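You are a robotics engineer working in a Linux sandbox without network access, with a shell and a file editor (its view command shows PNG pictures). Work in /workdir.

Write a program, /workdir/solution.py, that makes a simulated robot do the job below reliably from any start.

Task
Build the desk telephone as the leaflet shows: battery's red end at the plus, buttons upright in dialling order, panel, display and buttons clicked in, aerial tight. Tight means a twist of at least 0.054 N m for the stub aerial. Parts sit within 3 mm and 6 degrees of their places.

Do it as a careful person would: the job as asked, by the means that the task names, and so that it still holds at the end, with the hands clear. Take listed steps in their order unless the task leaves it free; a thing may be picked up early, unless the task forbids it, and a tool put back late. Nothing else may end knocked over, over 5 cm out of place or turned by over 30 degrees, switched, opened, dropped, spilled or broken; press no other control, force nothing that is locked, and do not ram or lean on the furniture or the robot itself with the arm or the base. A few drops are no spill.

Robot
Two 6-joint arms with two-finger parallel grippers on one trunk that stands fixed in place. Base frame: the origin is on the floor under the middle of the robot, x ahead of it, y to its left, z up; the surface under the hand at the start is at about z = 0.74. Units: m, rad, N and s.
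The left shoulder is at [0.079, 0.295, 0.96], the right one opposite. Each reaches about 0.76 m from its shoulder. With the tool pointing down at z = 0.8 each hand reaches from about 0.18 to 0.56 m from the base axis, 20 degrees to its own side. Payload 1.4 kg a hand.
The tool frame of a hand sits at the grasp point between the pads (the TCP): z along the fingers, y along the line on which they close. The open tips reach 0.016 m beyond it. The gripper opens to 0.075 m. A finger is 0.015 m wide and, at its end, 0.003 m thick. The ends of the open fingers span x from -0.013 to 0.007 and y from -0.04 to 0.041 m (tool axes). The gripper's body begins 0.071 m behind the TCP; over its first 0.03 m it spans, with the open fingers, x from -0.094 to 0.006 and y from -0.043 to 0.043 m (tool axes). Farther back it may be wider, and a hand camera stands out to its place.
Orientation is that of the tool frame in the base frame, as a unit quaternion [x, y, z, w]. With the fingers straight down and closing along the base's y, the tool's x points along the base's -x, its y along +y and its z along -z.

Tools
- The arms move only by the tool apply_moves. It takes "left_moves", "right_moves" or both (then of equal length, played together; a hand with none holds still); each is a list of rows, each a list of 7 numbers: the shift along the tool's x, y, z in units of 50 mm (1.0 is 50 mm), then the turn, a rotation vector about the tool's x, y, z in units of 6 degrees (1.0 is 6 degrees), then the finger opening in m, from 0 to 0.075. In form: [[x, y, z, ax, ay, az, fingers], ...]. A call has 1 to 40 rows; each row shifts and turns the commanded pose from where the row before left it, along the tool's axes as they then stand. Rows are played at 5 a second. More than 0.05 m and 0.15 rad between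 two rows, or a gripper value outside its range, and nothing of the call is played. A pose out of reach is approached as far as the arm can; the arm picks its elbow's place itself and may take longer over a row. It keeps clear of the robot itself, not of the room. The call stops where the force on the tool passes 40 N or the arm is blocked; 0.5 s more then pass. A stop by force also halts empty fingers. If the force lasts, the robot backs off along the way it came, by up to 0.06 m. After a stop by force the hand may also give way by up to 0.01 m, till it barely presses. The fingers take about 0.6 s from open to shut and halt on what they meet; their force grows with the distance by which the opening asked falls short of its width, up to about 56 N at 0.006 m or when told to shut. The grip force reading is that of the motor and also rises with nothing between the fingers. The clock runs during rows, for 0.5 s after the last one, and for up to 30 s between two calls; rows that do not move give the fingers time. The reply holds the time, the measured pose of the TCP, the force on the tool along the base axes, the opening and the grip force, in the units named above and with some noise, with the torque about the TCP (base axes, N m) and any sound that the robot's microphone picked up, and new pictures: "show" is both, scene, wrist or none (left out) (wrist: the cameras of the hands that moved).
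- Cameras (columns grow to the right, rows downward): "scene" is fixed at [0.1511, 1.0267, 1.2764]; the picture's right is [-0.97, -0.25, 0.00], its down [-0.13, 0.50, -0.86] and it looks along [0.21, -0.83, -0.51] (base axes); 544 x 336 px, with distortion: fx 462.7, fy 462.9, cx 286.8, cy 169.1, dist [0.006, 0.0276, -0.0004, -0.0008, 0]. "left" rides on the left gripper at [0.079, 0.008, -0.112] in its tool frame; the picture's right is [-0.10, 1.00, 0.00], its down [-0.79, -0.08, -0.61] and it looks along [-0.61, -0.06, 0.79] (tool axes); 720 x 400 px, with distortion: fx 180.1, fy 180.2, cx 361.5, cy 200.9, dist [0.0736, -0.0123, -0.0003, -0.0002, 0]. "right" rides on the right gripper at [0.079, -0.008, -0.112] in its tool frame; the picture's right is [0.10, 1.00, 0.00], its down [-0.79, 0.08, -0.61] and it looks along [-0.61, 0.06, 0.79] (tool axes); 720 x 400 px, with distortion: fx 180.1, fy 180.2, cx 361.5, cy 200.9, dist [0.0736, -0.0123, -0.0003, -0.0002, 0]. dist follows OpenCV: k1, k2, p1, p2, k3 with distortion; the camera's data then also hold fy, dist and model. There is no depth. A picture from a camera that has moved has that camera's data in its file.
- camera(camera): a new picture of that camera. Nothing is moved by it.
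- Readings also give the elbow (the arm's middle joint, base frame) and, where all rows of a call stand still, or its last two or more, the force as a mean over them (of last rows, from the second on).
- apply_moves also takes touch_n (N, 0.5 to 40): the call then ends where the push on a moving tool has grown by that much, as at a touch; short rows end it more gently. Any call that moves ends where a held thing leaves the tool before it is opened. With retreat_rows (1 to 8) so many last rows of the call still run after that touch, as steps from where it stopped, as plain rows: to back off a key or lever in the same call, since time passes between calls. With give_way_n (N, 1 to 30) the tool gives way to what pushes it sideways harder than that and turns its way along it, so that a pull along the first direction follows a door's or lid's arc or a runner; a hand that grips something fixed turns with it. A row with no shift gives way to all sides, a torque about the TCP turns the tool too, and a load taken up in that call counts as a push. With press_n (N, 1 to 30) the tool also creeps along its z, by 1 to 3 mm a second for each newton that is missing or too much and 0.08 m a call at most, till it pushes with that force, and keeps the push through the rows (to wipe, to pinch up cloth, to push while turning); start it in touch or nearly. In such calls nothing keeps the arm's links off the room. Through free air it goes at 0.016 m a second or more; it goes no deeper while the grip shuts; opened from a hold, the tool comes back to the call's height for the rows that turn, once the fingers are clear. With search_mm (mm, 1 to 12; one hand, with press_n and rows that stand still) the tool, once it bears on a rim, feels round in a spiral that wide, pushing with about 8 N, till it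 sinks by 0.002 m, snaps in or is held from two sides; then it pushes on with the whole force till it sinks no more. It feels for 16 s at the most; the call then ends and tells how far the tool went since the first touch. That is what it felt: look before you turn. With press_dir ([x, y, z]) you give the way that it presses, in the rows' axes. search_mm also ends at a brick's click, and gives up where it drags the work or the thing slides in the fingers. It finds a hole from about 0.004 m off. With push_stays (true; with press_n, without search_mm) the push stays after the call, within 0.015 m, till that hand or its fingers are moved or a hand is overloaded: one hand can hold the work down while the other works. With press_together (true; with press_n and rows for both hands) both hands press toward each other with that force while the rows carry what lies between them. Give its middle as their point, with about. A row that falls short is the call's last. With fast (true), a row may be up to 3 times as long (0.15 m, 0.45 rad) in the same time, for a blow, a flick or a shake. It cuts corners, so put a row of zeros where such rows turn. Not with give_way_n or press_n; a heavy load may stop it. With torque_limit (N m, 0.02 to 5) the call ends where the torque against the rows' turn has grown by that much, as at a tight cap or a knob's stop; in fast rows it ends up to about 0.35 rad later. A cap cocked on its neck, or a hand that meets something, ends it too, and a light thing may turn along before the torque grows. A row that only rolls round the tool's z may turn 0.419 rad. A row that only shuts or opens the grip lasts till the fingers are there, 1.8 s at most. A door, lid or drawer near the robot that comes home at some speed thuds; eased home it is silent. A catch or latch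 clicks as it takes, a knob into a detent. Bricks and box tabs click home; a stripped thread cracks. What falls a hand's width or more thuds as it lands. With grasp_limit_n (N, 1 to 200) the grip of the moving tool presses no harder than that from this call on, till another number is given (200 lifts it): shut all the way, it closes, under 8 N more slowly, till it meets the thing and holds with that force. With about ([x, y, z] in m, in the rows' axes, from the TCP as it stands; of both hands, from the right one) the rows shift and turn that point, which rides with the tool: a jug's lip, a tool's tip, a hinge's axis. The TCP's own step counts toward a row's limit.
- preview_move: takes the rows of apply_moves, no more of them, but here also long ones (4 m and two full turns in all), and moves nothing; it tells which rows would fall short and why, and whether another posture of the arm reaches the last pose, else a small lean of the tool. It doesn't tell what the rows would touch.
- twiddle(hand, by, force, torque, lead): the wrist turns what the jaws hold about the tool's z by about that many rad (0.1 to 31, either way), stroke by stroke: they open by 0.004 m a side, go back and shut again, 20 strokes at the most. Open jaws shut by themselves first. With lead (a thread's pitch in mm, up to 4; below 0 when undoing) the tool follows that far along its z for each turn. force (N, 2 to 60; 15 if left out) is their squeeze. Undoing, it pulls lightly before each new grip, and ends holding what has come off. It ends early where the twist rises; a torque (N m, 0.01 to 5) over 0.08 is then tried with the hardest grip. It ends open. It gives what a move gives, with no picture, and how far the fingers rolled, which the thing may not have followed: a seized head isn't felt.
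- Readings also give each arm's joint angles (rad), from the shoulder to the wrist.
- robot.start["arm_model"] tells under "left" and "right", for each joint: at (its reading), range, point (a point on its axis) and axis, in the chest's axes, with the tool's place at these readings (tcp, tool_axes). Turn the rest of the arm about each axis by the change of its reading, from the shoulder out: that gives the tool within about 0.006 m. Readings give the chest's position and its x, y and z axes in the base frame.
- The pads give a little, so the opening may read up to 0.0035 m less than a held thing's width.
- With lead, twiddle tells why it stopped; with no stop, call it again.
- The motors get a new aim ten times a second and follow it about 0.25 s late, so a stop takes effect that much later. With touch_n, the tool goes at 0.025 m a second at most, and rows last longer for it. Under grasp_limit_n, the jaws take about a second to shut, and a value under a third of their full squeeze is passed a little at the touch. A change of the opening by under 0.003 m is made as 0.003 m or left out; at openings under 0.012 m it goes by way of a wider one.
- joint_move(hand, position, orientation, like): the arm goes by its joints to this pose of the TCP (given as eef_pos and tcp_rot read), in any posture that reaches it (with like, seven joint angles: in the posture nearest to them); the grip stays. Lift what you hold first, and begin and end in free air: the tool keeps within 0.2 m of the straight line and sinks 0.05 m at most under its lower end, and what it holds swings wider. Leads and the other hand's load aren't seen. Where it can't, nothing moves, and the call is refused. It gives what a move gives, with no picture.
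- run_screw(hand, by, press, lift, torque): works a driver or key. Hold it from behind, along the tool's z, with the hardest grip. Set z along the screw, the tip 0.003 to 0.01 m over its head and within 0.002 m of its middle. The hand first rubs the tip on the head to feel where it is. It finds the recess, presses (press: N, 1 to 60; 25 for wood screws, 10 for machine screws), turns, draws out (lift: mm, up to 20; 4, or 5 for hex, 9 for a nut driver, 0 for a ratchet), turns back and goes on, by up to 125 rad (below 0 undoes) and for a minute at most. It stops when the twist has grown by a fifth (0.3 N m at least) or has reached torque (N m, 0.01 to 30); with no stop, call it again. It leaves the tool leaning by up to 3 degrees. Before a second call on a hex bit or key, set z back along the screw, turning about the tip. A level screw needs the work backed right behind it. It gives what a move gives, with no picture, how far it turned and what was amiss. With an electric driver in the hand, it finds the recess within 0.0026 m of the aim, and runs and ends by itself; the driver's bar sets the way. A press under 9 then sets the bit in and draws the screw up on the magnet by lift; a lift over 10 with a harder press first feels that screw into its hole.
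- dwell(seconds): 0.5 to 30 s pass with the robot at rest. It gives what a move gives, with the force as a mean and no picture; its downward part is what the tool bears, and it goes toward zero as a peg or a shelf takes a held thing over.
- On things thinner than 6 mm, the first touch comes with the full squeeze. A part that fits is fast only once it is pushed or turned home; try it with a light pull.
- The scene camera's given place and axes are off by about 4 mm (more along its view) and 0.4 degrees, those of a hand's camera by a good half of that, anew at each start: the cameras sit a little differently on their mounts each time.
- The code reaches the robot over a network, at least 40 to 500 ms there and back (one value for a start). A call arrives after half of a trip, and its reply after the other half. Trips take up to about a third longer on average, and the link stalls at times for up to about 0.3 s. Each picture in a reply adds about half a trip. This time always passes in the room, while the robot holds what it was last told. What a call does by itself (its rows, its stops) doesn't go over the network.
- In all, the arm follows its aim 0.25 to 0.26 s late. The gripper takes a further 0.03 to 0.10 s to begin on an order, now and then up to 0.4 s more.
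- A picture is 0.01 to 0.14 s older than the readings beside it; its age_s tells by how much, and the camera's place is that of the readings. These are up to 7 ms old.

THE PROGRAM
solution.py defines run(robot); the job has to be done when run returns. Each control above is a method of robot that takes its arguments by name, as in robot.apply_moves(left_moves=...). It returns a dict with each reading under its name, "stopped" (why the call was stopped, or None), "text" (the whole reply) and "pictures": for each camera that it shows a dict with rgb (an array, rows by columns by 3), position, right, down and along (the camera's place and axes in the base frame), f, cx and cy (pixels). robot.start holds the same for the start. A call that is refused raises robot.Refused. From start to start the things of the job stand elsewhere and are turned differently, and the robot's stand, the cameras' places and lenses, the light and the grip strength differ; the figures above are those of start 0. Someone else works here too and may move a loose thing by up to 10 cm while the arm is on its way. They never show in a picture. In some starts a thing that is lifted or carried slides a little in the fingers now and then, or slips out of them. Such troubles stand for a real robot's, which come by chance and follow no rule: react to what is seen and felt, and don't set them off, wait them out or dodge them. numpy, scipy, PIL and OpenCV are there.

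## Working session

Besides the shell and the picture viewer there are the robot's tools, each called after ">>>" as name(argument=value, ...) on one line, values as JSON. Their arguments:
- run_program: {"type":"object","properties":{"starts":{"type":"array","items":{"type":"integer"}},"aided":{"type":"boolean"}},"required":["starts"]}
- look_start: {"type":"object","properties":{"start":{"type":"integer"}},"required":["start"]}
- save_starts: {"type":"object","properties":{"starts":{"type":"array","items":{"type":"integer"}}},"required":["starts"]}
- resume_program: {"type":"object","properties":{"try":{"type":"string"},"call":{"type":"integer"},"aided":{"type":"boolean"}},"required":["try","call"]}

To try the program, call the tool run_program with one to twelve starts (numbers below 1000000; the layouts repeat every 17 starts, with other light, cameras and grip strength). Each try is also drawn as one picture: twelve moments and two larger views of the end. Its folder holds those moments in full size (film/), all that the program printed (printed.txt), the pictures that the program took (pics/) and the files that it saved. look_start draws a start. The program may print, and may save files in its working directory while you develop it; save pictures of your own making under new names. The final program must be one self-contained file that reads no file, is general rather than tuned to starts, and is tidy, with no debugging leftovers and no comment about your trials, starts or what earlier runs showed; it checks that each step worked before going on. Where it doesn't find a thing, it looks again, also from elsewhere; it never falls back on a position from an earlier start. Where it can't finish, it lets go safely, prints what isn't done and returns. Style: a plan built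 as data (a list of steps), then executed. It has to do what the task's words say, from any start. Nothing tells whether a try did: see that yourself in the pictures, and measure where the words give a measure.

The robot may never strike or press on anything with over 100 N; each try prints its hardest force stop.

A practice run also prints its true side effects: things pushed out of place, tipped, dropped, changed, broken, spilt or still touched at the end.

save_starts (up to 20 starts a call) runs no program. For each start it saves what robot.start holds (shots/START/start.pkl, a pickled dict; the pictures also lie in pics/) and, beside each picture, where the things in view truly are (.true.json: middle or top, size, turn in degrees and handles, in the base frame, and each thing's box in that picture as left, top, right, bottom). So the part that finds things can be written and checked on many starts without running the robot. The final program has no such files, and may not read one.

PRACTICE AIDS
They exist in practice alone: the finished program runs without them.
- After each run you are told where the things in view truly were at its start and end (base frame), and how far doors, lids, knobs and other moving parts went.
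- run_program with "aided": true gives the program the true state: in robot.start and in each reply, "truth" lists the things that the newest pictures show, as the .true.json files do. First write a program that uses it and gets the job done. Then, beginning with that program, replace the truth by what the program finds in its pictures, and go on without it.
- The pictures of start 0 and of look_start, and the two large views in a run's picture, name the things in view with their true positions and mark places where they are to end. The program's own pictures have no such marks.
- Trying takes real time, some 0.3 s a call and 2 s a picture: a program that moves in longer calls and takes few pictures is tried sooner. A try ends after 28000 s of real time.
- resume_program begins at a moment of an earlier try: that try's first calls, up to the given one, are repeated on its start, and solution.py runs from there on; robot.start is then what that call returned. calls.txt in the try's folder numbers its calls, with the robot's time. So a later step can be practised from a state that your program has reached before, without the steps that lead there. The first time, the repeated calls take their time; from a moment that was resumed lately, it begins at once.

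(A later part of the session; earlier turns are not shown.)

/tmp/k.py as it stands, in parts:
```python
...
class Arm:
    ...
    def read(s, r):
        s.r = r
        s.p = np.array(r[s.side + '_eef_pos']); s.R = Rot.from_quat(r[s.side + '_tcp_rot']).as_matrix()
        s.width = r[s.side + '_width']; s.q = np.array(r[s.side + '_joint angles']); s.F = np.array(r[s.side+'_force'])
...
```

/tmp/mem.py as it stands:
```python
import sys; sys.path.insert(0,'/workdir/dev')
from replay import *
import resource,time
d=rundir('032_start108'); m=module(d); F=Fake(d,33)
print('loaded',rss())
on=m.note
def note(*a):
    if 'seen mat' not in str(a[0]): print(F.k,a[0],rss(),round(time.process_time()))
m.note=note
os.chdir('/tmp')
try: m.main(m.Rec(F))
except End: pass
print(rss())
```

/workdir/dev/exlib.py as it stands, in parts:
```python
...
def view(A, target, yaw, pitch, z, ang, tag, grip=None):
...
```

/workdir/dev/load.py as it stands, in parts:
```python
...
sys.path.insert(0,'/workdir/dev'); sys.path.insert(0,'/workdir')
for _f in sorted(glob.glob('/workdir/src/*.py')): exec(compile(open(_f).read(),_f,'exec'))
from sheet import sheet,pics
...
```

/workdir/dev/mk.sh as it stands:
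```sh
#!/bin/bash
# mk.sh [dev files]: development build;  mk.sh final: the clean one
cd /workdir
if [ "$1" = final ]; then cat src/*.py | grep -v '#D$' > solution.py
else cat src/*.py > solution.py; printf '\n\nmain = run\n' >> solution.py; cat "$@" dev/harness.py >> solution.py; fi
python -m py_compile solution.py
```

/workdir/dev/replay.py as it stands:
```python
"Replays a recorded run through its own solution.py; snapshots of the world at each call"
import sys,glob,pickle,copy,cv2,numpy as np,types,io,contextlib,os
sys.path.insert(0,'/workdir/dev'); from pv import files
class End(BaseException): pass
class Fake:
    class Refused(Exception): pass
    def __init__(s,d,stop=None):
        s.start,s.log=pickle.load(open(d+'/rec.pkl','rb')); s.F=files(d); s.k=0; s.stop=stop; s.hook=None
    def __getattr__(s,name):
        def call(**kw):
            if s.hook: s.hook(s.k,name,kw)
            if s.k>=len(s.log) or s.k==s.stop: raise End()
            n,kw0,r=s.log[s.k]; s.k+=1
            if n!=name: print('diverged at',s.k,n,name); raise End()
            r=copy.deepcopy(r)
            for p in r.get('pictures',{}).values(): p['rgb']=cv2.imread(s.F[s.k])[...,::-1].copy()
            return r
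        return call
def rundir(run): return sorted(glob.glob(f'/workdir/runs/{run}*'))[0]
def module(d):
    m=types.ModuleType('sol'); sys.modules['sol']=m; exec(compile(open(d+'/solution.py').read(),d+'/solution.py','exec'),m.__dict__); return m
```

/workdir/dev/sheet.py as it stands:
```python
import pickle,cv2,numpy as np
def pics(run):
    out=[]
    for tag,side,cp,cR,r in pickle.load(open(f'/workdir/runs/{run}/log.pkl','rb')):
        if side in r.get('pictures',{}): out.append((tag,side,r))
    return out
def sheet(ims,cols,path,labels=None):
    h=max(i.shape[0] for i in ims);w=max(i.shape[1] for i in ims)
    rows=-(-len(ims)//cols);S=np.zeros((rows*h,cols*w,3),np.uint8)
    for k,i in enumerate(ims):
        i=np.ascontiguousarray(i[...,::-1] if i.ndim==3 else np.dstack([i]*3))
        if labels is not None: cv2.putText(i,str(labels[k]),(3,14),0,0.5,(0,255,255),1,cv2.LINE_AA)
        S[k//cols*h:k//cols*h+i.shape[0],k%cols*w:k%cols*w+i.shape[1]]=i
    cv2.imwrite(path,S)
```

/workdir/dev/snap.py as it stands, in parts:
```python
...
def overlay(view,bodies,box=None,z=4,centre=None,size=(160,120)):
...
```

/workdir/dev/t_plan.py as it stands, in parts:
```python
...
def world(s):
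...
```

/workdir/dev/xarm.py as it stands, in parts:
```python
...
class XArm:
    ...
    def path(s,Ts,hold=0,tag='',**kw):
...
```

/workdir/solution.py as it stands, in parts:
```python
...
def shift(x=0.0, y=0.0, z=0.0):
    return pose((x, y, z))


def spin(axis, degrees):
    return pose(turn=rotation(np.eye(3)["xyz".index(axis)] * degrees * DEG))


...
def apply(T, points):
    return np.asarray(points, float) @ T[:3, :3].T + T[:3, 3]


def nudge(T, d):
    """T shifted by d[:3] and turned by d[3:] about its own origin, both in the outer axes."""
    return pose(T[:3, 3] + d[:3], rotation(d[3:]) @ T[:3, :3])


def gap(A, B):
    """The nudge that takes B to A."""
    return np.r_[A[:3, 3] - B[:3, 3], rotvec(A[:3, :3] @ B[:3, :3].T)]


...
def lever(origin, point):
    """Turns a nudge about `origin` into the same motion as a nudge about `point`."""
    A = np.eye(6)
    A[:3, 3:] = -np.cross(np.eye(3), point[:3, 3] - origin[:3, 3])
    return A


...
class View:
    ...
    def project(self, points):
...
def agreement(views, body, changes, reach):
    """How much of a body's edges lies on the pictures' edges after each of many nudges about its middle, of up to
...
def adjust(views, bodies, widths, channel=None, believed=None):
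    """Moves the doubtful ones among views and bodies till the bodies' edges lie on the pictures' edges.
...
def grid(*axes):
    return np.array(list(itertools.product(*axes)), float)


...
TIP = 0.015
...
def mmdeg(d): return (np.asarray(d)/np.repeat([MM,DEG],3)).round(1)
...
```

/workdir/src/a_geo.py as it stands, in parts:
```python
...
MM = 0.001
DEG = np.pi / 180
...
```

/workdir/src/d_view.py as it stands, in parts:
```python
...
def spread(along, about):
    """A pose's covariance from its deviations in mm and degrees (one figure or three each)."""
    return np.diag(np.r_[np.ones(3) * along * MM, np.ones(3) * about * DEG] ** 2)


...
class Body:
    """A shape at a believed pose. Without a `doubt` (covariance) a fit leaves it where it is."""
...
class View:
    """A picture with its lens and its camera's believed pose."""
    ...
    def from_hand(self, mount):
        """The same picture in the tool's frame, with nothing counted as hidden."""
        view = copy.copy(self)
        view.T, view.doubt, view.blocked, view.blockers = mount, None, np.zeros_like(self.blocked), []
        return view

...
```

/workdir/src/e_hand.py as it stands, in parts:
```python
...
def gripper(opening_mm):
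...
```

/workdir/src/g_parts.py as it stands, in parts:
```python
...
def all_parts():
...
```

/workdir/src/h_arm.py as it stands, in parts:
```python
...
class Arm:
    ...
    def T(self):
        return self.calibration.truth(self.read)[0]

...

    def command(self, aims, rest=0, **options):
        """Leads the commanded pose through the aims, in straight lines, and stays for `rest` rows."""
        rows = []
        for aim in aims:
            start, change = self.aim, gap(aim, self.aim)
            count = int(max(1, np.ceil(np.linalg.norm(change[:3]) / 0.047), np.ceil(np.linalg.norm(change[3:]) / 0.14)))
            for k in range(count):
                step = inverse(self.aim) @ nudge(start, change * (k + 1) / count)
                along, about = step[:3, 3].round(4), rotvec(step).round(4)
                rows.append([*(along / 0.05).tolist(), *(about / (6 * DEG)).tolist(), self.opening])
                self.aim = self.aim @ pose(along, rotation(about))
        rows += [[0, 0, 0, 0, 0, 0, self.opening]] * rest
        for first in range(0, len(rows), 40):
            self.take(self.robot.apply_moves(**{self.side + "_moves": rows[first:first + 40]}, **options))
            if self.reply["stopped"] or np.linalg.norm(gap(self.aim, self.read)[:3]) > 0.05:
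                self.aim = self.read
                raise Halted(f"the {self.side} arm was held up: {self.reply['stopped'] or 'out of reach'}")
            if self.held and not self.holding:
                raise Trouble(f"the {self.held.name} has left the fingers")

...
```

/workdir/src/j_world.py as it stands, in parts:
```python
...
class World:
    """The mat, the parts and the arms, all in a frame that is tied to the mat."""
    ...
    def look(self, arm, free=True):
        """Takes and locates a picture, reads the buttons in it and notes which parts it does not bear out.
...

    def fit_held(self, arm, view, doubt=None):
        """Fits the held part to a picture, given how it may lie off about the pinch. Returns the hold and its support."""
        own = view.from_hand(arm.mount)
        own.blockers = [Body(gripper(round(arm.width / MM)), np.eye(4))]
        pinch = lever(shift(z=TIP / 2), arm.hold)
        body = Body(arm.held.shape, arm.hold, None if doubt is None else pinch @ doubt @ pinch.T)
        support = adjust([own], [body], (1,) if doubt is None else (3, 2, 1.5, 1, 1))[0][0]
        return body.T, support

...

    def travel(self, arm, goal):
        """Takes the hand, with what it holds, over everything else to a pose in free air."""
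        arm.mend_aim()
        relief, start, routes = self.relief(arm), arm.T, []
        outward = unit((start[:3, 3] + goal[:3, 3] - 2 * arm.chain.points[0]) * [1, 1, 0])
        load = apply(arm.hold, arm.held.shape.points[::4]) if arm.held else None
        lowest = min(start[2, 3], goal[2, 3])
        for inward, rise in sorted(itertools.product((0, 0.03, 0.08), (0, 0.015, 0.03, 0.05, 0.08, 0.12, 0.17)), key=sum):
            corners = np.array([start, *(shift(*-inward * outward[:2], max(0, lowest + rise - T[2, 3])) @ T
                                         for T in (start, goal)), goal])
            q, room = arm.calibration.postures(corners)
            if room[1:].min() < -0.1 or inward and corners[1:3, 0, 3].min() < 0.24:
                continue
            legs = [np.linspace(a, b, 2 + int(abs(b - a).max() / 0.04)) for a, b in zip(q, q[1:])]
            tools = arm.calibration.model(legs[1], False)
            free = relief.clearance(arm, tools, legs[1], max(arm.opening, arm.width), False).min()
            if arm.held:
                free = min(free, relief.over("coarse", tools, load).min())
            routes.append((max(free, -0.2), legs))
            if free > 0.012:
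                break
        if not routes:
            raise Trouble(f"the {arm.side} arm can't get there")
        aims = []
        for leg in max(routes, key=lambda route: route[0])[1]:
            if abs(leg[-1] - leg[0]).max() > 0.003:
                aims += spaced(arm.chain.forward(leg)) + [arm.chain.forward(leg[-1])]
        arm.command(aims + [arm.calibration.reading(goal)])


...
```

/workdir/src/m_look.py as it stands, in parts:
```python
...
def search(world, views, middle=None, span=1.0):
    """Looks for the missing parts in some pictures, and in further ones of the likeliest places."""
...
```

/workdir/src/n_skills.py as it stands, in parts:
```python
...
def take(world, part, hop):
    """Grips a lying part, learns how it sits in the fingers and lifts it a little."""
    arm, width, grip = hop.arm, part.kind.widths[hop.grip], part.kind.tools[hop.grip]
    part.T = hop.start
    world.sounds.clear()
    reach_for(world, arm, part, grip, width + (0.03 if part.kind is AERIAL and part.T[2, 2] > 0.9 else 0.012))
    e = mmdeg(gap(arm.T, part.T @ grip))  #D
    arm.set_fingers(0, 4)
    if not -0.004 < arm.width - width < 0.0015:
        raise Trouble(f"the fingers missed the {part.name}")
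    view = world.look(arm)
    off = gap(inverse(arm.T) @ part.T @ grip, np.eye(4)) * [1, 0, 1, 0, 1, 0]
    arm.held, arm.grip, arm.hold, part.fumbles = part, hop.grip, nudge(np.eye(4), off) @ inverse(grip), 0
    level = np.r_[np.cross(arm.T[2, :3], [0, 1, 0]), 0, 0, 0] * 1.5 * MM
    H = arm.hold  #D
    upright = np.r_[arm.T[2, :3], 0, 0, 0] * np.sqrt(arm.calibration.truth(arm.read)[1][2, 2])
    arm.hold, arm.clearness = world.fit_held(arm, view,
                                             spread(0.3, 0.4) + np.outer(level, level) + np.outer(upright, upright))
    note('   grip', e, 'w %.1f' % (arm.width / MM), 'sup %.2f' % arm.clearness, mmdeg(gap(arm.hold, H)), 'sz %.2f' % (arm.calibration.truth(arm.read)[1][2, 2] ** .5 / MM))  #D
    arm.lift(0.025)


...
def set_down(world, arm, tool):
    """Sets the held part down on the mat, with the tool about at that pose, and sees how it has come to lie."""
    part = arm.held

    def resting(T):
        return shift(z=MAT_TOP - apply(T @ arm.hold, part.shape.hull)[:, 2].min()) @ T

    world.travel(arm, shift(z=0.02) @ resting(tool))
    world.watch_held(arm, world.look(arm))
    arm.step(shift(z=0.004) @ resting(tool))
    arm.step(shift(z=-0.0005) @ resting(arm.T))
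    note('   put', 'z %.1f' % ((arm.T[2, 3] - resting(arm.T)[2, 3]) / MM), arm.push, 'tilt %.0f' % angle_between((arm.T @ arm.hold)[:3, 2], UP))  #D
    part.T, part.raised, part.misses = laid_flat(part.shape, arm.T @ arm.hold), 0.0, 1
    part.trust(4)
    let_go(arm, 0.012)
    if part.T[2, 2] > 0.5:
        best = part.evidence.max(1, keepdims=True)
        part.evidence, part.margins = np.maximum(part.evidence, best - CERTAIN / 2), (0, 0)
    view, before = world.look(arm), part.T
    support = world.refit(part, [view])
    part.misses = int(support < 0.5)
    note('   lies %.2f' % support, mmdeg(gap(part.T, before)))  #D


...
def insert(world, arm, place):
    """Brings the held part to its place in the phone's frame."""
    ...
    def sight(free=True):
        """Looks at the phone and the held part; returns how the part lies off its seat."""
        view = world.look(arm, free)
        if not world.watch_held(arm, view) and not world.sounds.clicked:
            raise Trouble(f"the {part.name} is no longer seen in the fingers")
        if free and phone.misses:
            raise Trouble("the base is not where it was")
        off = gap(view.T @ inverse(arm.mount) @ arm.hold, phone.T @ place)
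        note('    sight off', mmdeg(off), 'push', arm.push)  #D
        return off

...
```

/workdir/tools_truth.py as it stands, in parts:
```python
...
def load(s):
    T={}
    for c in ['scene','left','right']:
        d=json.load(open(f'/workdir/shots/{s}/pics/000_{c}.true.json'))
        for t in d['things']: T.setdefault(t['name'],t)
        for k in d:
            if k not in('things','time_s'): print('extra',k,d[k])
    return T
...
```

```bash
cd /workdir; cat > dev/t_held2.py <<'E'
import sys,re; sys.path.insert(0,'/workdir/dev')
from replay import *
m=module('/workdir'); g=m.__dict__; globals().update({k:g[k] for k in 'View spread MM DEG gap mmdeg all_parts World apply inverse'.split()})
P=all_parts(); import collections
np.set_printoptions(precision=1,suppress=True,linewidth=200)
res=collections.defaultdict(list)
for run in sys.argv[1:]:
    H=pickle.load(open(rundir(run)+'/held.pkl','rb')); last=None; first=None
    offs={int(l.split()[0][1:]):np.array(re.search(r'\[(.*?)\]',l).group(1).split(),float) for l in open(rundir(run)+'/notes.txt') if 'sight off' in l}
    for h in H:
        if last is None or not np.allclose(h['hold'],last): first=h['hold']; fits=[]; bumped=False
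        last=h['after']
        v=View({**h['picture'],'rgb':cv2.imread(h['file'])[...,::-1].copy()})
        arm=types.SimpleNamespace(mount=h['mount'],width=h['width'],hold=first,held=P[h['name']])
        fit=lambda d=None: World.fit_held(None,arm,v,d)
        down=np.r_[h['T'][2,:3]*[1,0,1],0,0,0]*2*MM; level=np.r_[np.cross(h['T'][2,:3],[0,1,0]),0,0,0]*1.5*MM
        off=offs.get(h['n'])
        if off is None: continue
        if off[2]>8.5+2*(h['name']=='display') or not fits: fits.append([fit(spread([.5,.3,.5],[.4,2,.4])+np.outer(down,down))[0],fit(spread(.1,.1)+np.outer(level,level))[0]]); continue
        if off[2]<2.2 and not bumped:
            R=h['T'][:3,:3]; true=h['after'][:3,3]-R.T@np.r_[off[:2]*MM,0]; lv=level[:3]/1.5/MM
            e=[(T[:3,3]-true)@lv/MM for T in (first,*fits[0],*fits[-1])]
            res[h['name'].split()[0]].append(e+[(first[:3,3]-true)[1]/MM])
            if h['name'][:3]=='but': print(run[-3:],h['n'],h['name'],'w %.0f'%(h['width']*1e3),'lean %.0f'%np.degrees(np.arcsin(h['T'][2,0])),np.array(e))
        bumped=True
print('first, pitch fit, level fit (high), pitch fit, level fit (low), y')
for k,r in res.items(): print(k,len(r),'mean',np.mean(r,0).round(2).tolist(),'sd',np.std(r,0).round(2).tolist())
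E
export OMP_NUM_THREADS=1 OPENBLAS_NUM_THREADS=1; cat /tmp/h2.txt; python dev/t_held2.py 032_start102 032_start106 032_start108 032_start107
```

```text
/workdir/runs/032_start106 87 880
/workdir/runs/032_start107 77 1169
102 260 button call w 19 lean 0 [-0.7 -1.2 -0.7 -1.2 -0.8]
102 314 button 1 w 19 lean 0 [ 0.   0.8 -0.  -0.6 -0.1]
102 496 button 4 w 19 lean -0 [ 0.1 -0.7  0.1 -0.4  0. ]
102 548 button 6 w 19 lean -1 [-1.1 -1.3 -1.1 -1.3 -1.1]
102 589 button 7 w 19 lean 1 [ 0.2 -0.5  0.2 -0.5  0.1]
102 645 button 8 w 19 lean -3 [ 0.3  0.8 -0.6 -0.6  0.3]
102 670 button 9 w 19 lean -3 [0.7 1.7 0.1 0.1 0.2]
102 717 button 0 w 19 lean -4 [-0.3  1.2 -0.4 -0.5 -0.6]
106 365 button 1 w 19 lean 1 [-0.1 -0.8 -0.2 -0.9 -0.2]
106 442 button 3 w 19 lean 1 [-0.3 -0.7 -0.2 -0.7 -0.2]
106 464 button 4 w 19 lean 0 [-0.9 -1.5 -0.9 -1.4 -1. ]
106 485 button 5 w 19 lean 0 [-1.  -1.6 -0.9 -1.5 -1. ]
106 522 button 6 w 19 lean 0 [-0.3 -1.  -0.3 -1.  -0.3]
106 546 button 7 w 19 lean 0 [-0.8 -1.2 -0.8 -1.2 -0.9]
106 581 button 8 w 19 lean -0 [-0.8 -1.5 -0.6 -1.5 -0.6]
106 604 button 9 w 19 lean 0 [-0.9 -1.4 -0.9 -1.3 -0.9]
106 625 button * w 19 lean 1 [-0.8 -1.6 -0.6 -1.5 -0.7]
106 647 button 0 w 19 lean 0 [-0.4 -1.1 -0.4 -1.  -0.5]
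106 719 button # w 19 lean 0 [-0.  -0.7  0.1 -0.7  0. ]
108 391 button 5 w 19 lean 1 [-1.  -1.3 -1.  -1.4 -1. ]
108 444 button 6 w 19 lean -0 [-0.4 -0.9 -0.6 -0.8 -0.5]
108 470 button 7 w 19 lean -0 [-1.5 -1.6 -1.4 -1.4 -1.4]
108 554 button 9 w 19 lean 3 [ 0.6 -0.4  0.6 -0.4  0.5]
108 591 button * w 19 lean -13 [-1.   0.2 -0.8  0.2 -2. ]
108 615 button 0 w 19 lean 1 [-0.5 -0.8 -0.7 -0.9 -0.6]
108 637 button # w 13 lean -3 [-0.7 -0.  -0.7 -0.1 -0.3]
107 226 button call w 19 lean 1 [-0.4 -1.1 -0.4 -1.1 -0.5]
107 250 button 1 w 19 lean 2 [-0.3 -1.1 -0.3 -1.1 -0.3]
107 290 button 2 w 19 lean -0 [-0.7 -1.1 -0.7 -1.1 -0.7]
107 394 button 4 w 19 lean 1 [-0.2 -0.8 -0.4 -0.8 -0.3]
107 434 button 5 w 19 lean 0 [-0.3 -0.8 -0.5 -0.9 -0.4]
107 493 button 6 w 19 lean -0 [-0.6 -1.1 -0.7 -1.1 -0.7]
107 517 button 7 w 19 lean 0 [-1.1 -1.3 -1.2 -1.4 -1.2]
107 580 button 8 w 19 lean 1 [-1.2 -1.4 -1.3 -1.5 -1.3]
107 625 button 9 w 19 lean 1 [-1.1 -1.4 -1.2 -1.5 -1.1]
107 667 button * w 19 lean 1 [-0.2 -0.8 -0.4 -0.9 -0.2]
107 708 button 0 w 19 lean 2 [-0.3 -1.  -0.4 -1.1 -0.4]
107 762 button # w 19 lean 0 [-0.3 -0.9 -0.5 -1.  -0.4]
first, pitch fit, level fit (high), pitch fit, level fit (low), y
speaker 3 mean [0.22, 0.24, 0.46, 0.16, 0.4, 0.23] sd [0.34, 0.39, 0.25, 0.5, 0.27, 0.29]
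battery 3 mean [-0.03, 0.03, -0.01, -0.11, -0.01, -0.26] sd [0.22, 0.29, 0.24, 0.43, 0.26, 0.12]
board 3 mean [-0.46, -0.36, -0.23, -0.4, -0.46, -0.19] sd [0.27, 0.12, 0.13, 0.38, 0.49, 0.04]
panel 4 mean [0.11, 0.12, 0.11, 0.15, 0.13, -0.05] sd [0.12, 0.12, 0.12, 0.1, 0.11, 0.35]
button 38 mean [-0.49, -0.79, -0.55, -0.95, -0.55, 0.04] sd [0.5, 0.78, 0.43, 0.43, 0.5, 0.14]
aerial 4 mean [0.18, 0.08, 0.1, 0.09, 0.24, 0.01] sd [0.37, 0.43, 0.39, 0.35, 0.39, 0.28]
handset 3 mean [-0.48, -0.58, -0.52, -0.45, -0.41, -0.18] sd [0.63, 0.71, 0.64, 0.6, 0.58, 0.14]
display 4 mean [0.27, 0.81, 0.31, 1.05, 0.23, 0.43] sd [0.76, 0.93, 0.71, 0.45, 0.73, 0.33]
```

```bash
cd /workdir; cat > /tmp/v.py <<'E'
import sys,re; sys.path.insert(0,'/workdir/dev')
from snap import *
m=module('/workdir'); P=m.all_parts(); ims=[]; names=[]
for run,ns in (('032_start106',(461,464,482,485,659,665)),('032_start107',(514,517,577,580)),('032_start102',(496,589,548))):
    H=pickle.load(open(rundir(run)+'/held.pkl','rb')); last=None
    for h in H:
        if last is None or not np.allclose(h['hold'],last): first=h['hold']
        last=h['after']
        if any(0<=n-h['n']<=1 for n in ns):
            v=m.View({**h['picture'],'rgb':cv2.imread(h['file'])[...,::-1].copy()}).from_hand(h['mount'])
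            v.blockers=[m.Body(m.gripper(round(h['width']*1e3)),np.eye(4))]
            b=m.Body(P[h['name']].shape,first)
            ims.append(overlay(v,[b],z=9,centre=b.middle,size=(44,44))); names.append(run[-3:]+' %d'%h['n'])
sheet(ims[:12],4,'/tmp/a.png',names)
E
python /tmp/v.py
```

```text
(no output)
```

View /tmp/a.png

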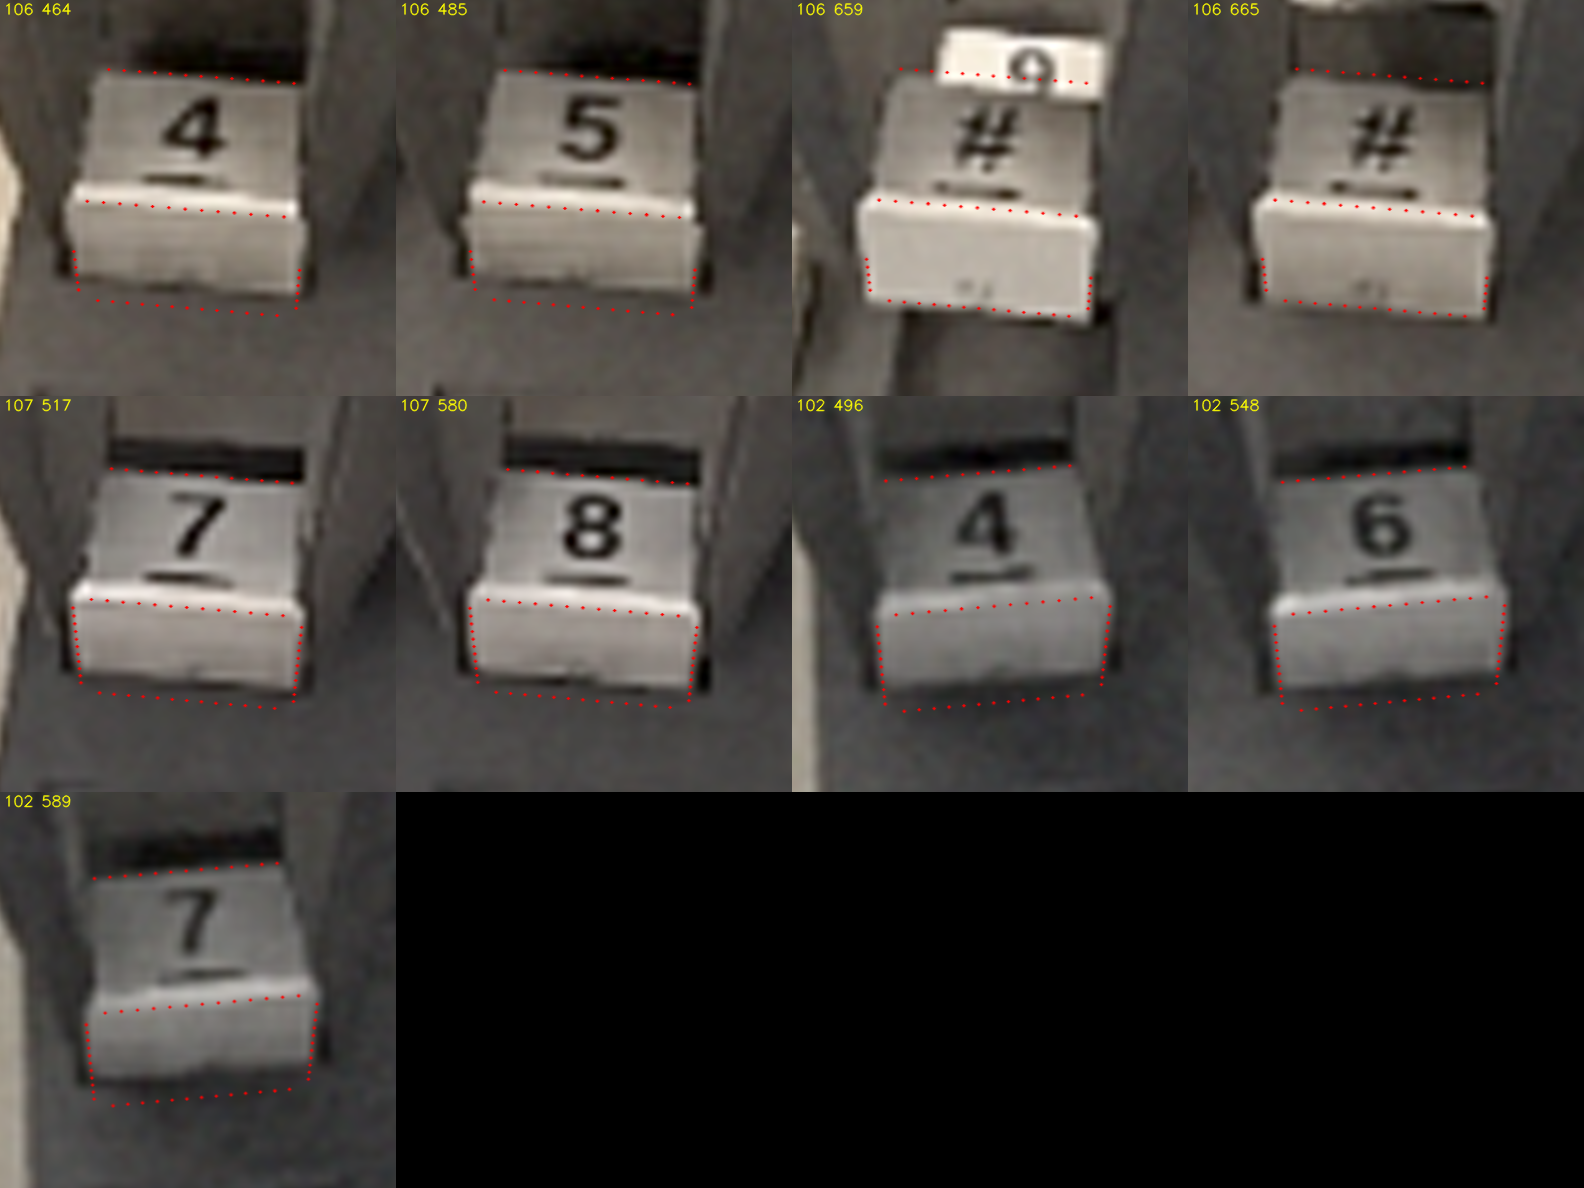

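```bash
cd /workdir; ls runs/032_start106 | head -20; python - <<'E'
import json,glob
f=sorted(glob.glob('/workdir/shots/*/pics/*left*.true.json'))[0]
print(f); print(open(f).read()[:900])
E
grep -l "button" runs/032_start106/*.txt runs/032_start106/*.json 2>/dev/null
```

```text
calls.txt
film
film.png
held.pkl
notes.txt
pics
printed.txt
rec.pkl
solution.py
/workdir/shots/0/pics/000_left.true.json
{"time_s": 0.0, "things": [{"name": "telephone base", "centre": [0.381, 0.135, 0.758], "size": [0.19, 0.18, 0.024], "yaw": -94.0, "tilt": 0, "foot_top_z": [0.746, 0.77], "box": [237, 94, 361, 195]}, {"name": "phone cell pack", "centre": [0.211, 0.363, 0.752], "size": [0.046, 0.032, 0.012], "yaw": -109.0, "tilt": 0, "foot_top_z": [0.746, 0.758], "box": [425, -2, 471, 33]}, {"name": "round loudspeaker", "centre": [0.425, 0.558, 0.753], "size": [0.036, 0.036, 0.014], "yaw": -55.0, "tilt": 0, "foot_top_z": [0.746, 0.761], "box": [512, 140, 535, 159]}, {"name": "main circuit board", "centre": [0.498, -0.075, 0.759], "size": [0.1, 0.056, 0.011], "yaw": -90.0, "tilt": 0, "foot_top_z": [0.754, 0.765], "box": [204, 195, 261, 218]}, {"name": "cordless handset", "centre": [0.365, 0.448, 0.764], "size": [0.044, 0.162, 0.036], "yaw": -90.0, "tilt": 0, "foot_top_z": [0.746, 0.782], "box": [453, 68, 51
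runs/032_start106/notes.txt
runs/032_start106/printed.txt
```

```bash
cd /workdir; python - <<'E'
def sub(f,a,b,c=1):
    s=open('/workdir/src/'+f).read(); assert s.count(a)>=1,(f,a); open('/workdir/src/'+f,'w').write(s.replace(a,b,c))
s=open('src/j_world.py').read()
a=s.index('    def fit_held'); b=s.index('    def travel')
s=s[:a]+'''    def travel'''+s[b+len('    def travel'):]
open('src/j_world.py','w').write(s)
sub('h_arm.py','''    def command(self''','''    def own_view(self, view):
        """A picture of this hand's camera in the tool's frame, where only the gripper hides anything."""
        own = view.from_hand(self.mount)
        own.blockers = [Body(gripper(round(self.width / MM)), np.eye(4))]
        return own

    def fit_held(self, view, hold, doubt=None):
        """Fits the held part to a picture, given how it may lie off a hold, about the pinch. Also returns the support."""
        pinch = lever(shift(z=TIP / 2), hold)
        body = Body(self.held.shape, hold, None if doubt is None else pinch @ doubt @ pinch.T)
        support = adjust([self.own_view(view)], [body], (1,) if doubt is None else (3, 2, 1.5, 1, 1))[0][0]
        return body.T, support

    def watch_held(self, view):
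        """Keeps the known hold unless the picture clearly shows that the part has slid or pivoted between the jaws.

        Returns whether the part shows at all.
        """
        own, shape, before = self.own_view(view), self.held.shape, self.fit_held(view, self.hold)[1]
        downward = np.r_[self.T[2, :3] * [1, 0, 1], 0, 0, 0] * 2 * MM
        hold, after = self.fit_held(view, self.hold, spread(0.3, [0.4, 2, 0.4]) + np.outer(downward, downward))
        if after < 0.75 * self.clearness:
            slides, options = grid(range(-10, 11), [0], range(-6, 13), [0], [0], [0]) * MM, []
            for pitch in range(-40, 41, 5):
                body = Body(shape, shift(z=TIP / 2) @ spin("y", pitch) @ shift(z=-TIP / 2) @ self.hold)
                scores, amount = agreement([own], body, slides, 12)
                options.append((scores.max() / amount, nudge(body.T, slides[scores.argmax()])))
            for _, guess in sorted(options, key=lambda option: -option[0])[:3]:
                other, support = self.fit_held(view, guess, spread([1.5, 0.3, 1.5], [0.4, 3, 0.4]))
                hold, after = (other, support) if support > after + 0.1 else (hold, after)
        moved = own.project(apply(hold, shape.points)) - own.project(apply(self.hold, shape.points))
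        note('      held %.2f -> %.2f' % (before, after), mmdeg(gap(hold, self.hold)), '%.2f' % ((after - before) * np.sqrt(2 * np.mean(moved ** 2))))  #D
        if after > before + 0.1 and (after - before) * np.sqrt(2 * np.mean(moved ** 2)) > 0.4:
            self.hold = hold
        return max(before, after) > min(0.3, 0.5 * self.clearness)

    def command(self''')
sub('n_skills.py','''world.fit_held(arm, view,
                                             spread(0.3, 0.4) + np.outer(level, level) + np.outer(upright, upright))''','''arm.fit_held(view, arm.hold,
                                           spread(0.3, 0.4) + np.outer(level, level) + np.outer(upright, upright))''')
sub('n_skills.py','world.watch_held(arm, world.look(arm))','arm.watch_held(world.look(arm))')
sub('n_skills.py','world.watch_held(arm, view)','arm.watch_held(view)')
E
dev/mk.sh; grep -n "watch_held\|fit_held" solution.py | cut -c1-100; python /tmp/mem.py 2>&1 | tail -1
```

```text
994:    def fit_held(self, view, hold, doubt=None):
1001:    def watch_held(self, view):
1006:        own, shape, before = self.own_view(view), self.held.shape, self.fit_held(view, self.hol
1008:        hold, after = self.fit_held(view, self.hold, spread(0.3, [0.4, 2, 0.4]) + np.outer(down
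1016:                other, support = self.fit_held(view, guess, spread([1.5, 0.3, 1.5], [0.4, 3, 0.
2079:    arm.hold, arm.clearness = arm.fit_held(view, arm.hold,
2100:    arm.watch_held(world.look(arm))
2154:        if not arm.watch_held(view) and not world.sounds.clicked:
(550, 678)
```

>>> run_program(starts=[109,110,111,112,113,114])

```text
start 109: the program ran to its end; ended at 2304 s after 1113 calls; force stops 0; side effects: none; picture: runs/033_start109/film.png
truly, at the start (base frame, m): telephone base middle [0.465, 0.03, 0.758], turned -90.0 degrees; phone cell pack middle [0.353, 0.434, 0.752], turned 20.0 degrees; round loudspeaker middle [0.321, 0.265, 0.753], turned 138.0 degrees; main circuit board middle [0.598, -0.175, 0.759], turned -90.0 degrees; cordless handset middle [0.585, 0.386, 0.764], turned 40.0 degrees; keypad panel middle [0.465, 0.23, 0.758], turned -90.0 degrees; display unit middle [0.384, -0.387, 0.755], turned 102.0 degrees; number one button middle [0.358, -0.286, 0.754], turned -94.0 degrees; number two button middle [0.448, -0.191, 0.753], turned -43.0 degrees; number three button middle [0.361, -0.2, 0.753], turned 95.0 degrees; number four button middle [0.496, -0.261, 0.753], turned 149.0 degrees; number five button middle [0.41, -0.182, 0.754], turned -97.0 degrees; number six button middle [0.519, -0.115, 0.753], turned 15.0 degrees; call button middle [0.384, -0.135, 0.753], turned 172.0 degrees; number seven button middle [0.488, -0.219, 0.753], turned 172.0 degrees; number eight button middle [0.306, -0.047, 0.753], turned -41.0 degrees
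truly, at the end (base frame, m): telephone base middle [0.434, -0.002, 0.758], turned -136.0 degrees; cordless handset middle [0.481, 0.045, 0.78], turned 44.0 degrees; keypad panel middle [0.413, -0.022, 0.778], turned -136.0 degrees; display unit middle [0.465, -0.055, 0.789], turned -136.0 degrees; number one button middle [0.459, 0.003, 0.781], turned -136.0 degrees; number two button middle [0.436, -0.019, 0.781], turned -135.0 degrees; number three button middle [0.413, -0.042, 0.781], turned -136.0 degrees; number four button middle [0.44, 0.022, 0.781], turned -136.0 degrees; number five button middle [0.417, 0.0, 0.781], turned -136.0 degrees; number six button middle [0.394, -0.022, 0.781], turned -136.0 degrees; call button middle [0.39, -0.064, 0.781], turned -136.0 degrees; number seven button middle [0.421, 0.042, 0.781], turned -136.0 degrees; number eight button middle [0.398, 0.019, 0.781], turned -136.0 degrees; number nine button middle [0.375, -0.003, 0.781], turned -136.0 degrees; star button middle [0.402, 0.061, 0.781], turned -136.0 degrees; number zero button middle [0.379, 0.039, 0.781], turned -136.0 degrees
Looking for the button #.
Looking for the handset.
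Looking for the handset.
Looking for the handset.
Looking for the handset.
Looking for the handset.
Looking for the handset.
Looking for the handset.
Trouble on the way to lay the handset in its cradle: the handset does not come to lie as it is needed.
Looking for the handset.
Looking for the handset.
Looking for the handset.
Looking for the handset.
Looking for the handset.
Looking for the handset.
Looking for the handset.
Looking for the handset.
Trouble on the way to lay the handset in its cradle: the handset does not come to lie as it is needed.
Looking for the handset.
The telephone is built.
calls 1113 cpu 310 MB 1045

start 110: the program ran to its end; ended at 1683 s after 836 calls; force stops 0; side effects: none; picture: runs/033_start110/film.png
truly, at the start (base frame, m): telephone base middle [0.44, -0.032, 0.758], turned -176.0 degrees; phone cell pack middle [0.395, 0.295, 0.752], turned -51.0 degrees; round loudspeaker middle [0.495, 0.417, 0.751], turned 0.0 degrees; main circuit board middle [0.648, -0.225, 0.759], turned -90.0 degrees; cordless handset middle [0.515, 0.298, 0.764], turned -90.0 degrees; keypad panel middle [0.515, 0.18, 0.758], turned -90.0 degrees; display unit middle [0.625, -0.35, 0.755], turned -75.0 degrees; number one button middle [0.408, -0.336, 0.754], turned -94.0 degrees; number two button middle [0.512, -0.232, 0.754], turned -86.0 degrees; number three button middle [0.424, -0.22, 0.753], turned -33.0 degrees; number four button middle [0.546, -0.328, 0.753], turned 2.0 degrees; number five button middle [0.46, -0.232, 0.754], turned -97.0 degrees; number six button middle [0.589, -0.149, 0.753], turned -163.0 degrees; call button middle [0.46, -0.18, 0.754], turned -87.0 degrees; number seven button middle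 [0.5, -0.28, 0.753], turned 111.0 degrees; number eight button middle [0.362, -0.177, 0.753], turned -82.0 degrees
truly, at the end (base frame, m): telephone base middle [0.443, -0.034, 0.758], turned -90.0 degrees; phone cell pack middle [0.401, -0.037, 0.757], turned -90.0 degrees; round loudspeaker middle [0.401, -0.093, 0.758], turned 141.0 degrees; main circuit board middle [0.487, -0.063, 0.76], turned -90.0 degrees; cordless handset middle [0.515, 0.298, 0.764], turned -90.0 degrees; keypad panel middle [0.443, -0.063, 0.778], turned -90.0 degrees; display unit middle [0.503, -0.049, 0.789], turned -90.0 degrees; number one button middle [0.457, -0.013, 0.781], turned -90.0 degrees; number two button middle [0.457, -0.045, 0.781], turned -90.0 degrees; number three button middle [0.457, -0.077, 0.781], turned -90.0 degrees; number four button middle [0.43, -0.013, 0.781], turned -90.0 degrees; number five button middle [0.43, -0.045, 0.781], turned -90.0 degrees; number six button middle [0.43, -0.077, 0.781], turned -90.0 degrees; call button middle [0.457, -0.109, 0.781], turned -90.0 degrees; number seven button middle [0.403, -0.013, 0.781], turned -90.0 degrees; number eight button middle [0.403, -0.045, 0.781], turned -90.0 degrees
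Trouble on the way to set the base in place: the base is not where it was.
Looking for the base.
Looking for the display.
Looking for the aerial.
Trouble on the way to screw the aerial tight: no hand can turn the aerial.
Trouble on the way to screw the aerial tight: no hand can turn the aerial.
Trouble on the way to screw the aerial tight: no hand can turn the aerial.
Trouble on the way to screw the aerial tight: no hand can turn the aerial.
Trouble on the way to screw the aerial tight: no hand can turn the aerial.
Trouble on the way to screw the aerial tight: no hand can turn the aerial.
Not done: screw the aerial tight; lay the handset in its cradle; take the hands clear
calls 836 cpu 164 MB 656

start 111: the program ran to its end; ended at 1820 s after 927 calls; force stops 0; side effects: none; picture: runs/033_start111/film.png
truly, at the start (base frame, m): telephone base middle [0.402, 0.018, 0.758], turned -174.0 degrees; phone cell pack middle [0.42, 0.43, 0.752], turned 89.0 degrees; round loudspeaker middle [0.312, 0.471, 0.751], turned -34.0 degrees; main circuit board middle [0.598, -0.175, 0.759], turned -90.0 degrees; cordless handset middle [0.465, 0.348, 0.764], turned -90.0 degrees; keypad panel middle [0.465, 0.23, 0.758], turned -90.0 degrees; display unit middle [0.599, -0.399, 0.755], turned 71.0 degrees; number one button middle [0.375, -0.274, 0.753], turned -61.0 degrees; number two button middle [0.462, -0.182, 0.754], turned -86.0 degrees; number three button middle [0.358, -0.182, 0.754], turned -91.0 degrees; number four button middle [0.462, -0.286, 0.754], turned -89.0 degrees; number five button middle [0.41, -0.182, 0.754], turned -97.0 degrees; number six button middle [0.535, -0.156, 0.753], turned 40.0 degrees; call button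 middle [0.423, -0.106, 0.753], turned -170.0 degrees; number seven button middle [0.462, -0.234, 0.754], turned -96.0 degrees; number eight button middle [0.322, -0.153, 0.753], turned 119.0 degrees
truly, at the end (base frame, m): telephone base middle [0.395, 0.007, 0.758], turned -91.0 degrees; cordless handset middle [0.395, 0.073, 0.78], turned -90.0 degrees; keypad panel middle [0.395, -0.022, 0.778], turned -90.0 degrees; display unit middle [0.455, -0.008, 0.789], turned -90.0 degrees; number one button middle [0.409, 0.028, 0.781], turned -90.0 degrees; number two button middle [0.409, -0.004, 0.781], turned -91.0 degrees; number three button middle [0.408, -0.036, 0.781], turned -91.0 degrees; number four button middle [0.382, 0.028, 0.781], turned -89.0 degrees; number five button middle [0.382, -0.004, 0.781], turned -91.0 degrees; number six button middle [0.381, -0.036, 0.781], turned -90.0 degrees; call button middle [0.408, -0.068, 0.781], turned -90.0 degrees; number seven button middle [0.355, 0.028, 0.781], turned -90.0 degrees; number eight button middle [0.355, -0.004, 0.781], turned -90.0 degrees; number nine button middle [0.354, -0.036, 0.781], turned -91.0 degrees; star button middle [0.328, 0.028, 0.781], turned -91.0 degrees; number zero button middle [0.328, -0.004, 0.781], turned -91.0 degrees
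Trouble on the way to fit the display: the right arm can't reach there.
Looking for the display.
Trouble on the way to fit the display: the display has not stayed in its seat.
Looking for the button 8.
The telephone is built.
calls 927 cpu 183 MB 775

start 112: the program ran to its end; ended at 908 s after 492 calls; force stops 0; side effects: none; picture: runs/033_start112/film.png
truly, at the start (base frame, m): telephone base middle [0.537, 0.127, 0.758], turned -156.0 degrees; phone cell pack middle [0.344, 0.19, 0.752], turned -86.0 degrees; round loudspeaker middle [0.36, 0.52, 0.753], turned 74.0 degrees; main circuit board middle [0.598, -0.075, 0.759], turned -90.0 degrees; cordless handset middle [0.539, 0.538, 0.762], turned 12.0 degrees; keypad panel middle [0.465, 0.33, 0.758], turned -90.0 degrees; display unit middle [0.569, -0.279, 0.755], turned -39.0 degrees; number one button middle [0.348, -0.175, 0.753], turned -110.0 degrees; number two button middle [0.462, -0.082, 0.754], turned -86.0 degrees; number three button middle [0.358, -0.082, 0.754], turned -91.0 degrees; number four button middle [0.474, -0.212, 0.753], turned 77.0 degrees; number five button middle [0.41, -0.082, 0.754], turned -97.0 degrees; number six button middle [0.514, -0.03, 0.754], turned -82.0 degrees; call button middle [0.396, -0.027, 0.753], turned 70.0 degrees; number seven button middle [0.462, -0.134, 0.754], turned -96.0 degrees; number eight button middle [0.313, -0.062, 0.753], turned 121.0 degrees
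truly, at the end (base frame, m): telephone base middle [0.482, 0.161, 0.758], turned 180.0 degrees; cordless handset middle [0.539, 0.539, 0.762], turned 12.0 degrees; keypad panel middle [0.453, 0.161, 0.778], turned 180.0 degrees; display unit middle [0.467, 0.101, 0.789], turned -180.0 degrees; number one button middle [0.503, 0.147, 0.781], turned -180.0 degrees; number two button middle [0.471, 0.147, 0.781], turned 180.0 degrees; number three button middle [0.44, 0.149, 0.784], turned -90.0 degrees; number four button middle [0.474, -0.212, 0.753], turned 77.0 degrees; number five button middle [0.41, -0.082, 0.754], turned -97.0 degrees; number six button middle [0.514, -0.03, 0.754], turned -82.0 degrees; call button middle [0.407, 0.147, 0.781], turned -180.0 degrees; number seven button middle [0.462, -0.134, 0.754], turned -96.0 degrees; number eight button middle [0.313, -0.062, 0.753], turned 121.0 degrees; number nine button middle [0.441, -0.211, 0.753], turned -146.0 degrees; star button middle [0.462, -0.03, 0.754], turned -93.0 degrees; number zero button middle [0.424, -0.159, 0.753], turned 31.0 degrees
Trouble on the way to fit button 2: the fingers missed the button 2.
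Trouble on the way to fit button 3: the button 3 does not click in.
Trouble on the way to fit button 3: the button 3 is not where it was.
Trouble on the way to fit button 3: the button 3 is not where it was.
Trouble on the way to fit button 3: the button 3 is not where it was.
Trouble on the way to fit button 3: the button 3 is not where it was.
Trouble on the way to fit button 3: the button 3 is not where it was.
Not done: fit button 3; fit button 4; fit button 5; fit button 6; fit button 7; fit button 8; fit button 9; fit button *; fit button 0; fit button #; stand the aerial on its stud; screw the aerial tight; lay the handset in its cradle; take the hands clear
calls 492 cpu 109 MB 772

start 113: the program ran to its end; ended at 1883 s after 905 calls; force stops 0; side effects: none; picture: runs/033_start113/film.png
truly, at the start (base frame, m): telephone base middle [0.415, 0.03, 0.758], turned -90.0 degrees; phone cell pack middle [0.382, 0.407, 0.752], turned -17.0 degrees; round loudspeaker middle [0.275, 0.406, 0.753], turned -179.0 degrees; main circuit board middle [0.548, -0.175, 0.759], turned -90.0 degrees; cordless handset middle [0.509, 0.404, 0.764], turned 8.0 degrees; keypad panel middle [0.373, 0.236, 0.758], turned -93.0 degrees; display unit middle [0.519, -0.308, 0.755], turned -144.0 degrees; number one button middle [0.308, -0.286, 0.754], turned -94.0 degrees; number two button middle [0.432, -0.178, 0.753], turned -5.0 degrees; number three button middle [0.29, -0.184, 0.753], turned 8.0 degrees; number four button middle [0.412, -0.286, 0.754], turned -89.0 degrees; number five button middle [0.36, -0.182, 0.754], turned -97.0 degrees; number six button middle [0.49, -0.157, 0.753], turned -173.0 degrees; call button middle [0.354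, -0.105, 0.753], turned -111.0 degrees; number seven button middle [0.396, -0.213, 0.753], turned 159.0 degrees; number eight button middle [0.262, -0.103, 0.753], turned 153.0 degrees
truly, at the end (base frame, m): telephone base middle [0.387, 0.027, 0.758], turned -119.0 degrees; cordless handset middle [0.419, 0.085, 0.78], turned 61.0 degrees; keypad panel middle [0.373, 0.001, 0.778], turned -119.0 degrees; display unit middle [0.432, -0.016, 0.789], turned -119.0 degrees; number one button middle [0.409, 0.038, 0.781], turned -119.0 degrees; number two button middle [0.394, 0.01, 0.781], turned -119.0 degrees; number three button middle [0.378, -0.018, 0.781], turned -119.0 degrees; number four button middle [0.386, 0.051, 0.781], turned -120.0 degrees; number five button middle [0.37, 0.023, 0.781], turned -119.0 degrees; number six button middle [0.354, -0.005, 0.781], turned -119.0 degrees; call button middle [0.362, -0.046, 0.781], turned -120.0 degrees; number seven button middle [0.362, 0.064, 0.781], turned -120.0 degrees; number eight button middle [0.346, 0.036, 0.781], turned -119.0 degrees; number nine button middle [0.331, 0.009, 0.781], turned -119.0 degrees; star button middle [0.338, 0.078, 0.781], turned -119.0 degrees; number zero button middle [0.323, 0.05, 0.781], turned -120.0 degrees
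Looking for the button 5.
Trouble on the way to fit button 7: the right arm was held up: out of reach.
Trouble on the way to lay the handset in its cradle: the handset does not go in.
The telephone is built.
calls 905 cpu 193 MB 997

start 114: the program ran to its end; ended at 803 s after 322 calls; force stops 0; side effects: none; picture: runs/033_start114/film.png
truly, at the start (base frame, m): telephone base middle [0.564, 0.09, 0.758], turned -1.0 degrees; phone cell pack middle [0.42, 0.219, 0.752], turned 78.0 degrees; round loudspeaker middle [0.422, 0.367, 0.753], turned 11.0 degrees; main circuit board middle [0.698, -0.138, 0.759], turned -90.0 degrees; cordless handset middle [0.657, 0.445, 0.764], turned -154.0 degrees; keypad panel middle [0.567, 0.267, 0.758], turned -90.0 degrees; display unit middle [0.527, -0.321, 0.755], turned -96.0 degrees; number one button middle [0.458, -0.248, 0.754], turned -94.0 degrees; number two button middle [0.562, -0.145, 0.754], turned -86.0 degrees; number three button middle [0.453, -0.16, 0.753], turned 13.0 degrees; number four button middle [0.562, -0.249, 0.754], turned -89.0 degrees; number five button middle [0.51, -0.145, 0.754], turned -97.0 degrees; number six button middle [0.614, -0.093, 0.754], turned -82.0 degrees; call button middle [0.512, -0.11, 0.753], turned 135.0 degrees; number seven button middle [0.551, -0.18, 0.753], turned -42.0 degrees; number eight button middle [0.418, -0.039, 0.753], turned 7.0 degrees
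truly, at the end (base frame, m): telephone base middle [0.507, 0.085, 0.758], turned 179.0 degrees; phone cell pack middle [0.505, 0.126, 0.757], turned 180.0 degrees; round loudspeaker middle [0.45, 0.127, 0.758], turned -110.0 degrees; main circuit board middle [0.706, -0.137, 0.759], turned -72.0 degrees; cordless handset middle [0.657, 0.445, 0.764], turned -154.0 degrees; keypad panel middle [0.567, 0.267, 0.758], turned -90.0 degrees; display unit middle [0.527, -0.321, 0.755], turned -96.0 degrees; number one button middle [0.458, -0.248, 0.754], turned -94.0 degrees; number two button middle [0.562, -0.145, 0.754], turned -86.0 degrees; number three button middle [0.453, -0.16, 0.753], turned 13.0 degrees; number four button middle [0.562, -0.249, 0.754], turned -89.0 degrees; number five button middle [0.51, -0.145, 0.754], turned -97.0 degrees; number six button middle [0.614, -0.093, 0.754], turned -82.0 degrees; call button middle [0.512, -0.11, 0.753], turned 135.0 degrees; number seven button middle [0.551, -0.18, 0.753], turned -42.0 degrees; number eight button middle [0.418, -0.039, 0.753], turned 7.0 degrees
Looking for the board.
Trouble on the way to fit the board: can't find the board.
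Looking for the board.
Trouble on the way to fit the board: can't find the board.
Looking for the board.
Trouble on the way to fit the board: can't find the board.
Looking for the board.
Trouble on the way to fit the board: can't find the board.
Looking for the board.
Trouble on the way to fit the board: can't find the board.
Looking for the board.
Trouble on the way to fit the board: can't find the board.
Not done: fit the board; fit the panel; fit the display; fit button call; fit button 1; fit button 2; fit button 3; fit button 4; fit button 5; fit button 6; fit button 7; fit button 8; fit button 9; fit button *; fit button 0; fit button #; stand the aerial on its stud; screw the aerial tight; lay the handset in its cradle; take the hands clear
calls 322 cpu 130 MB 412
```

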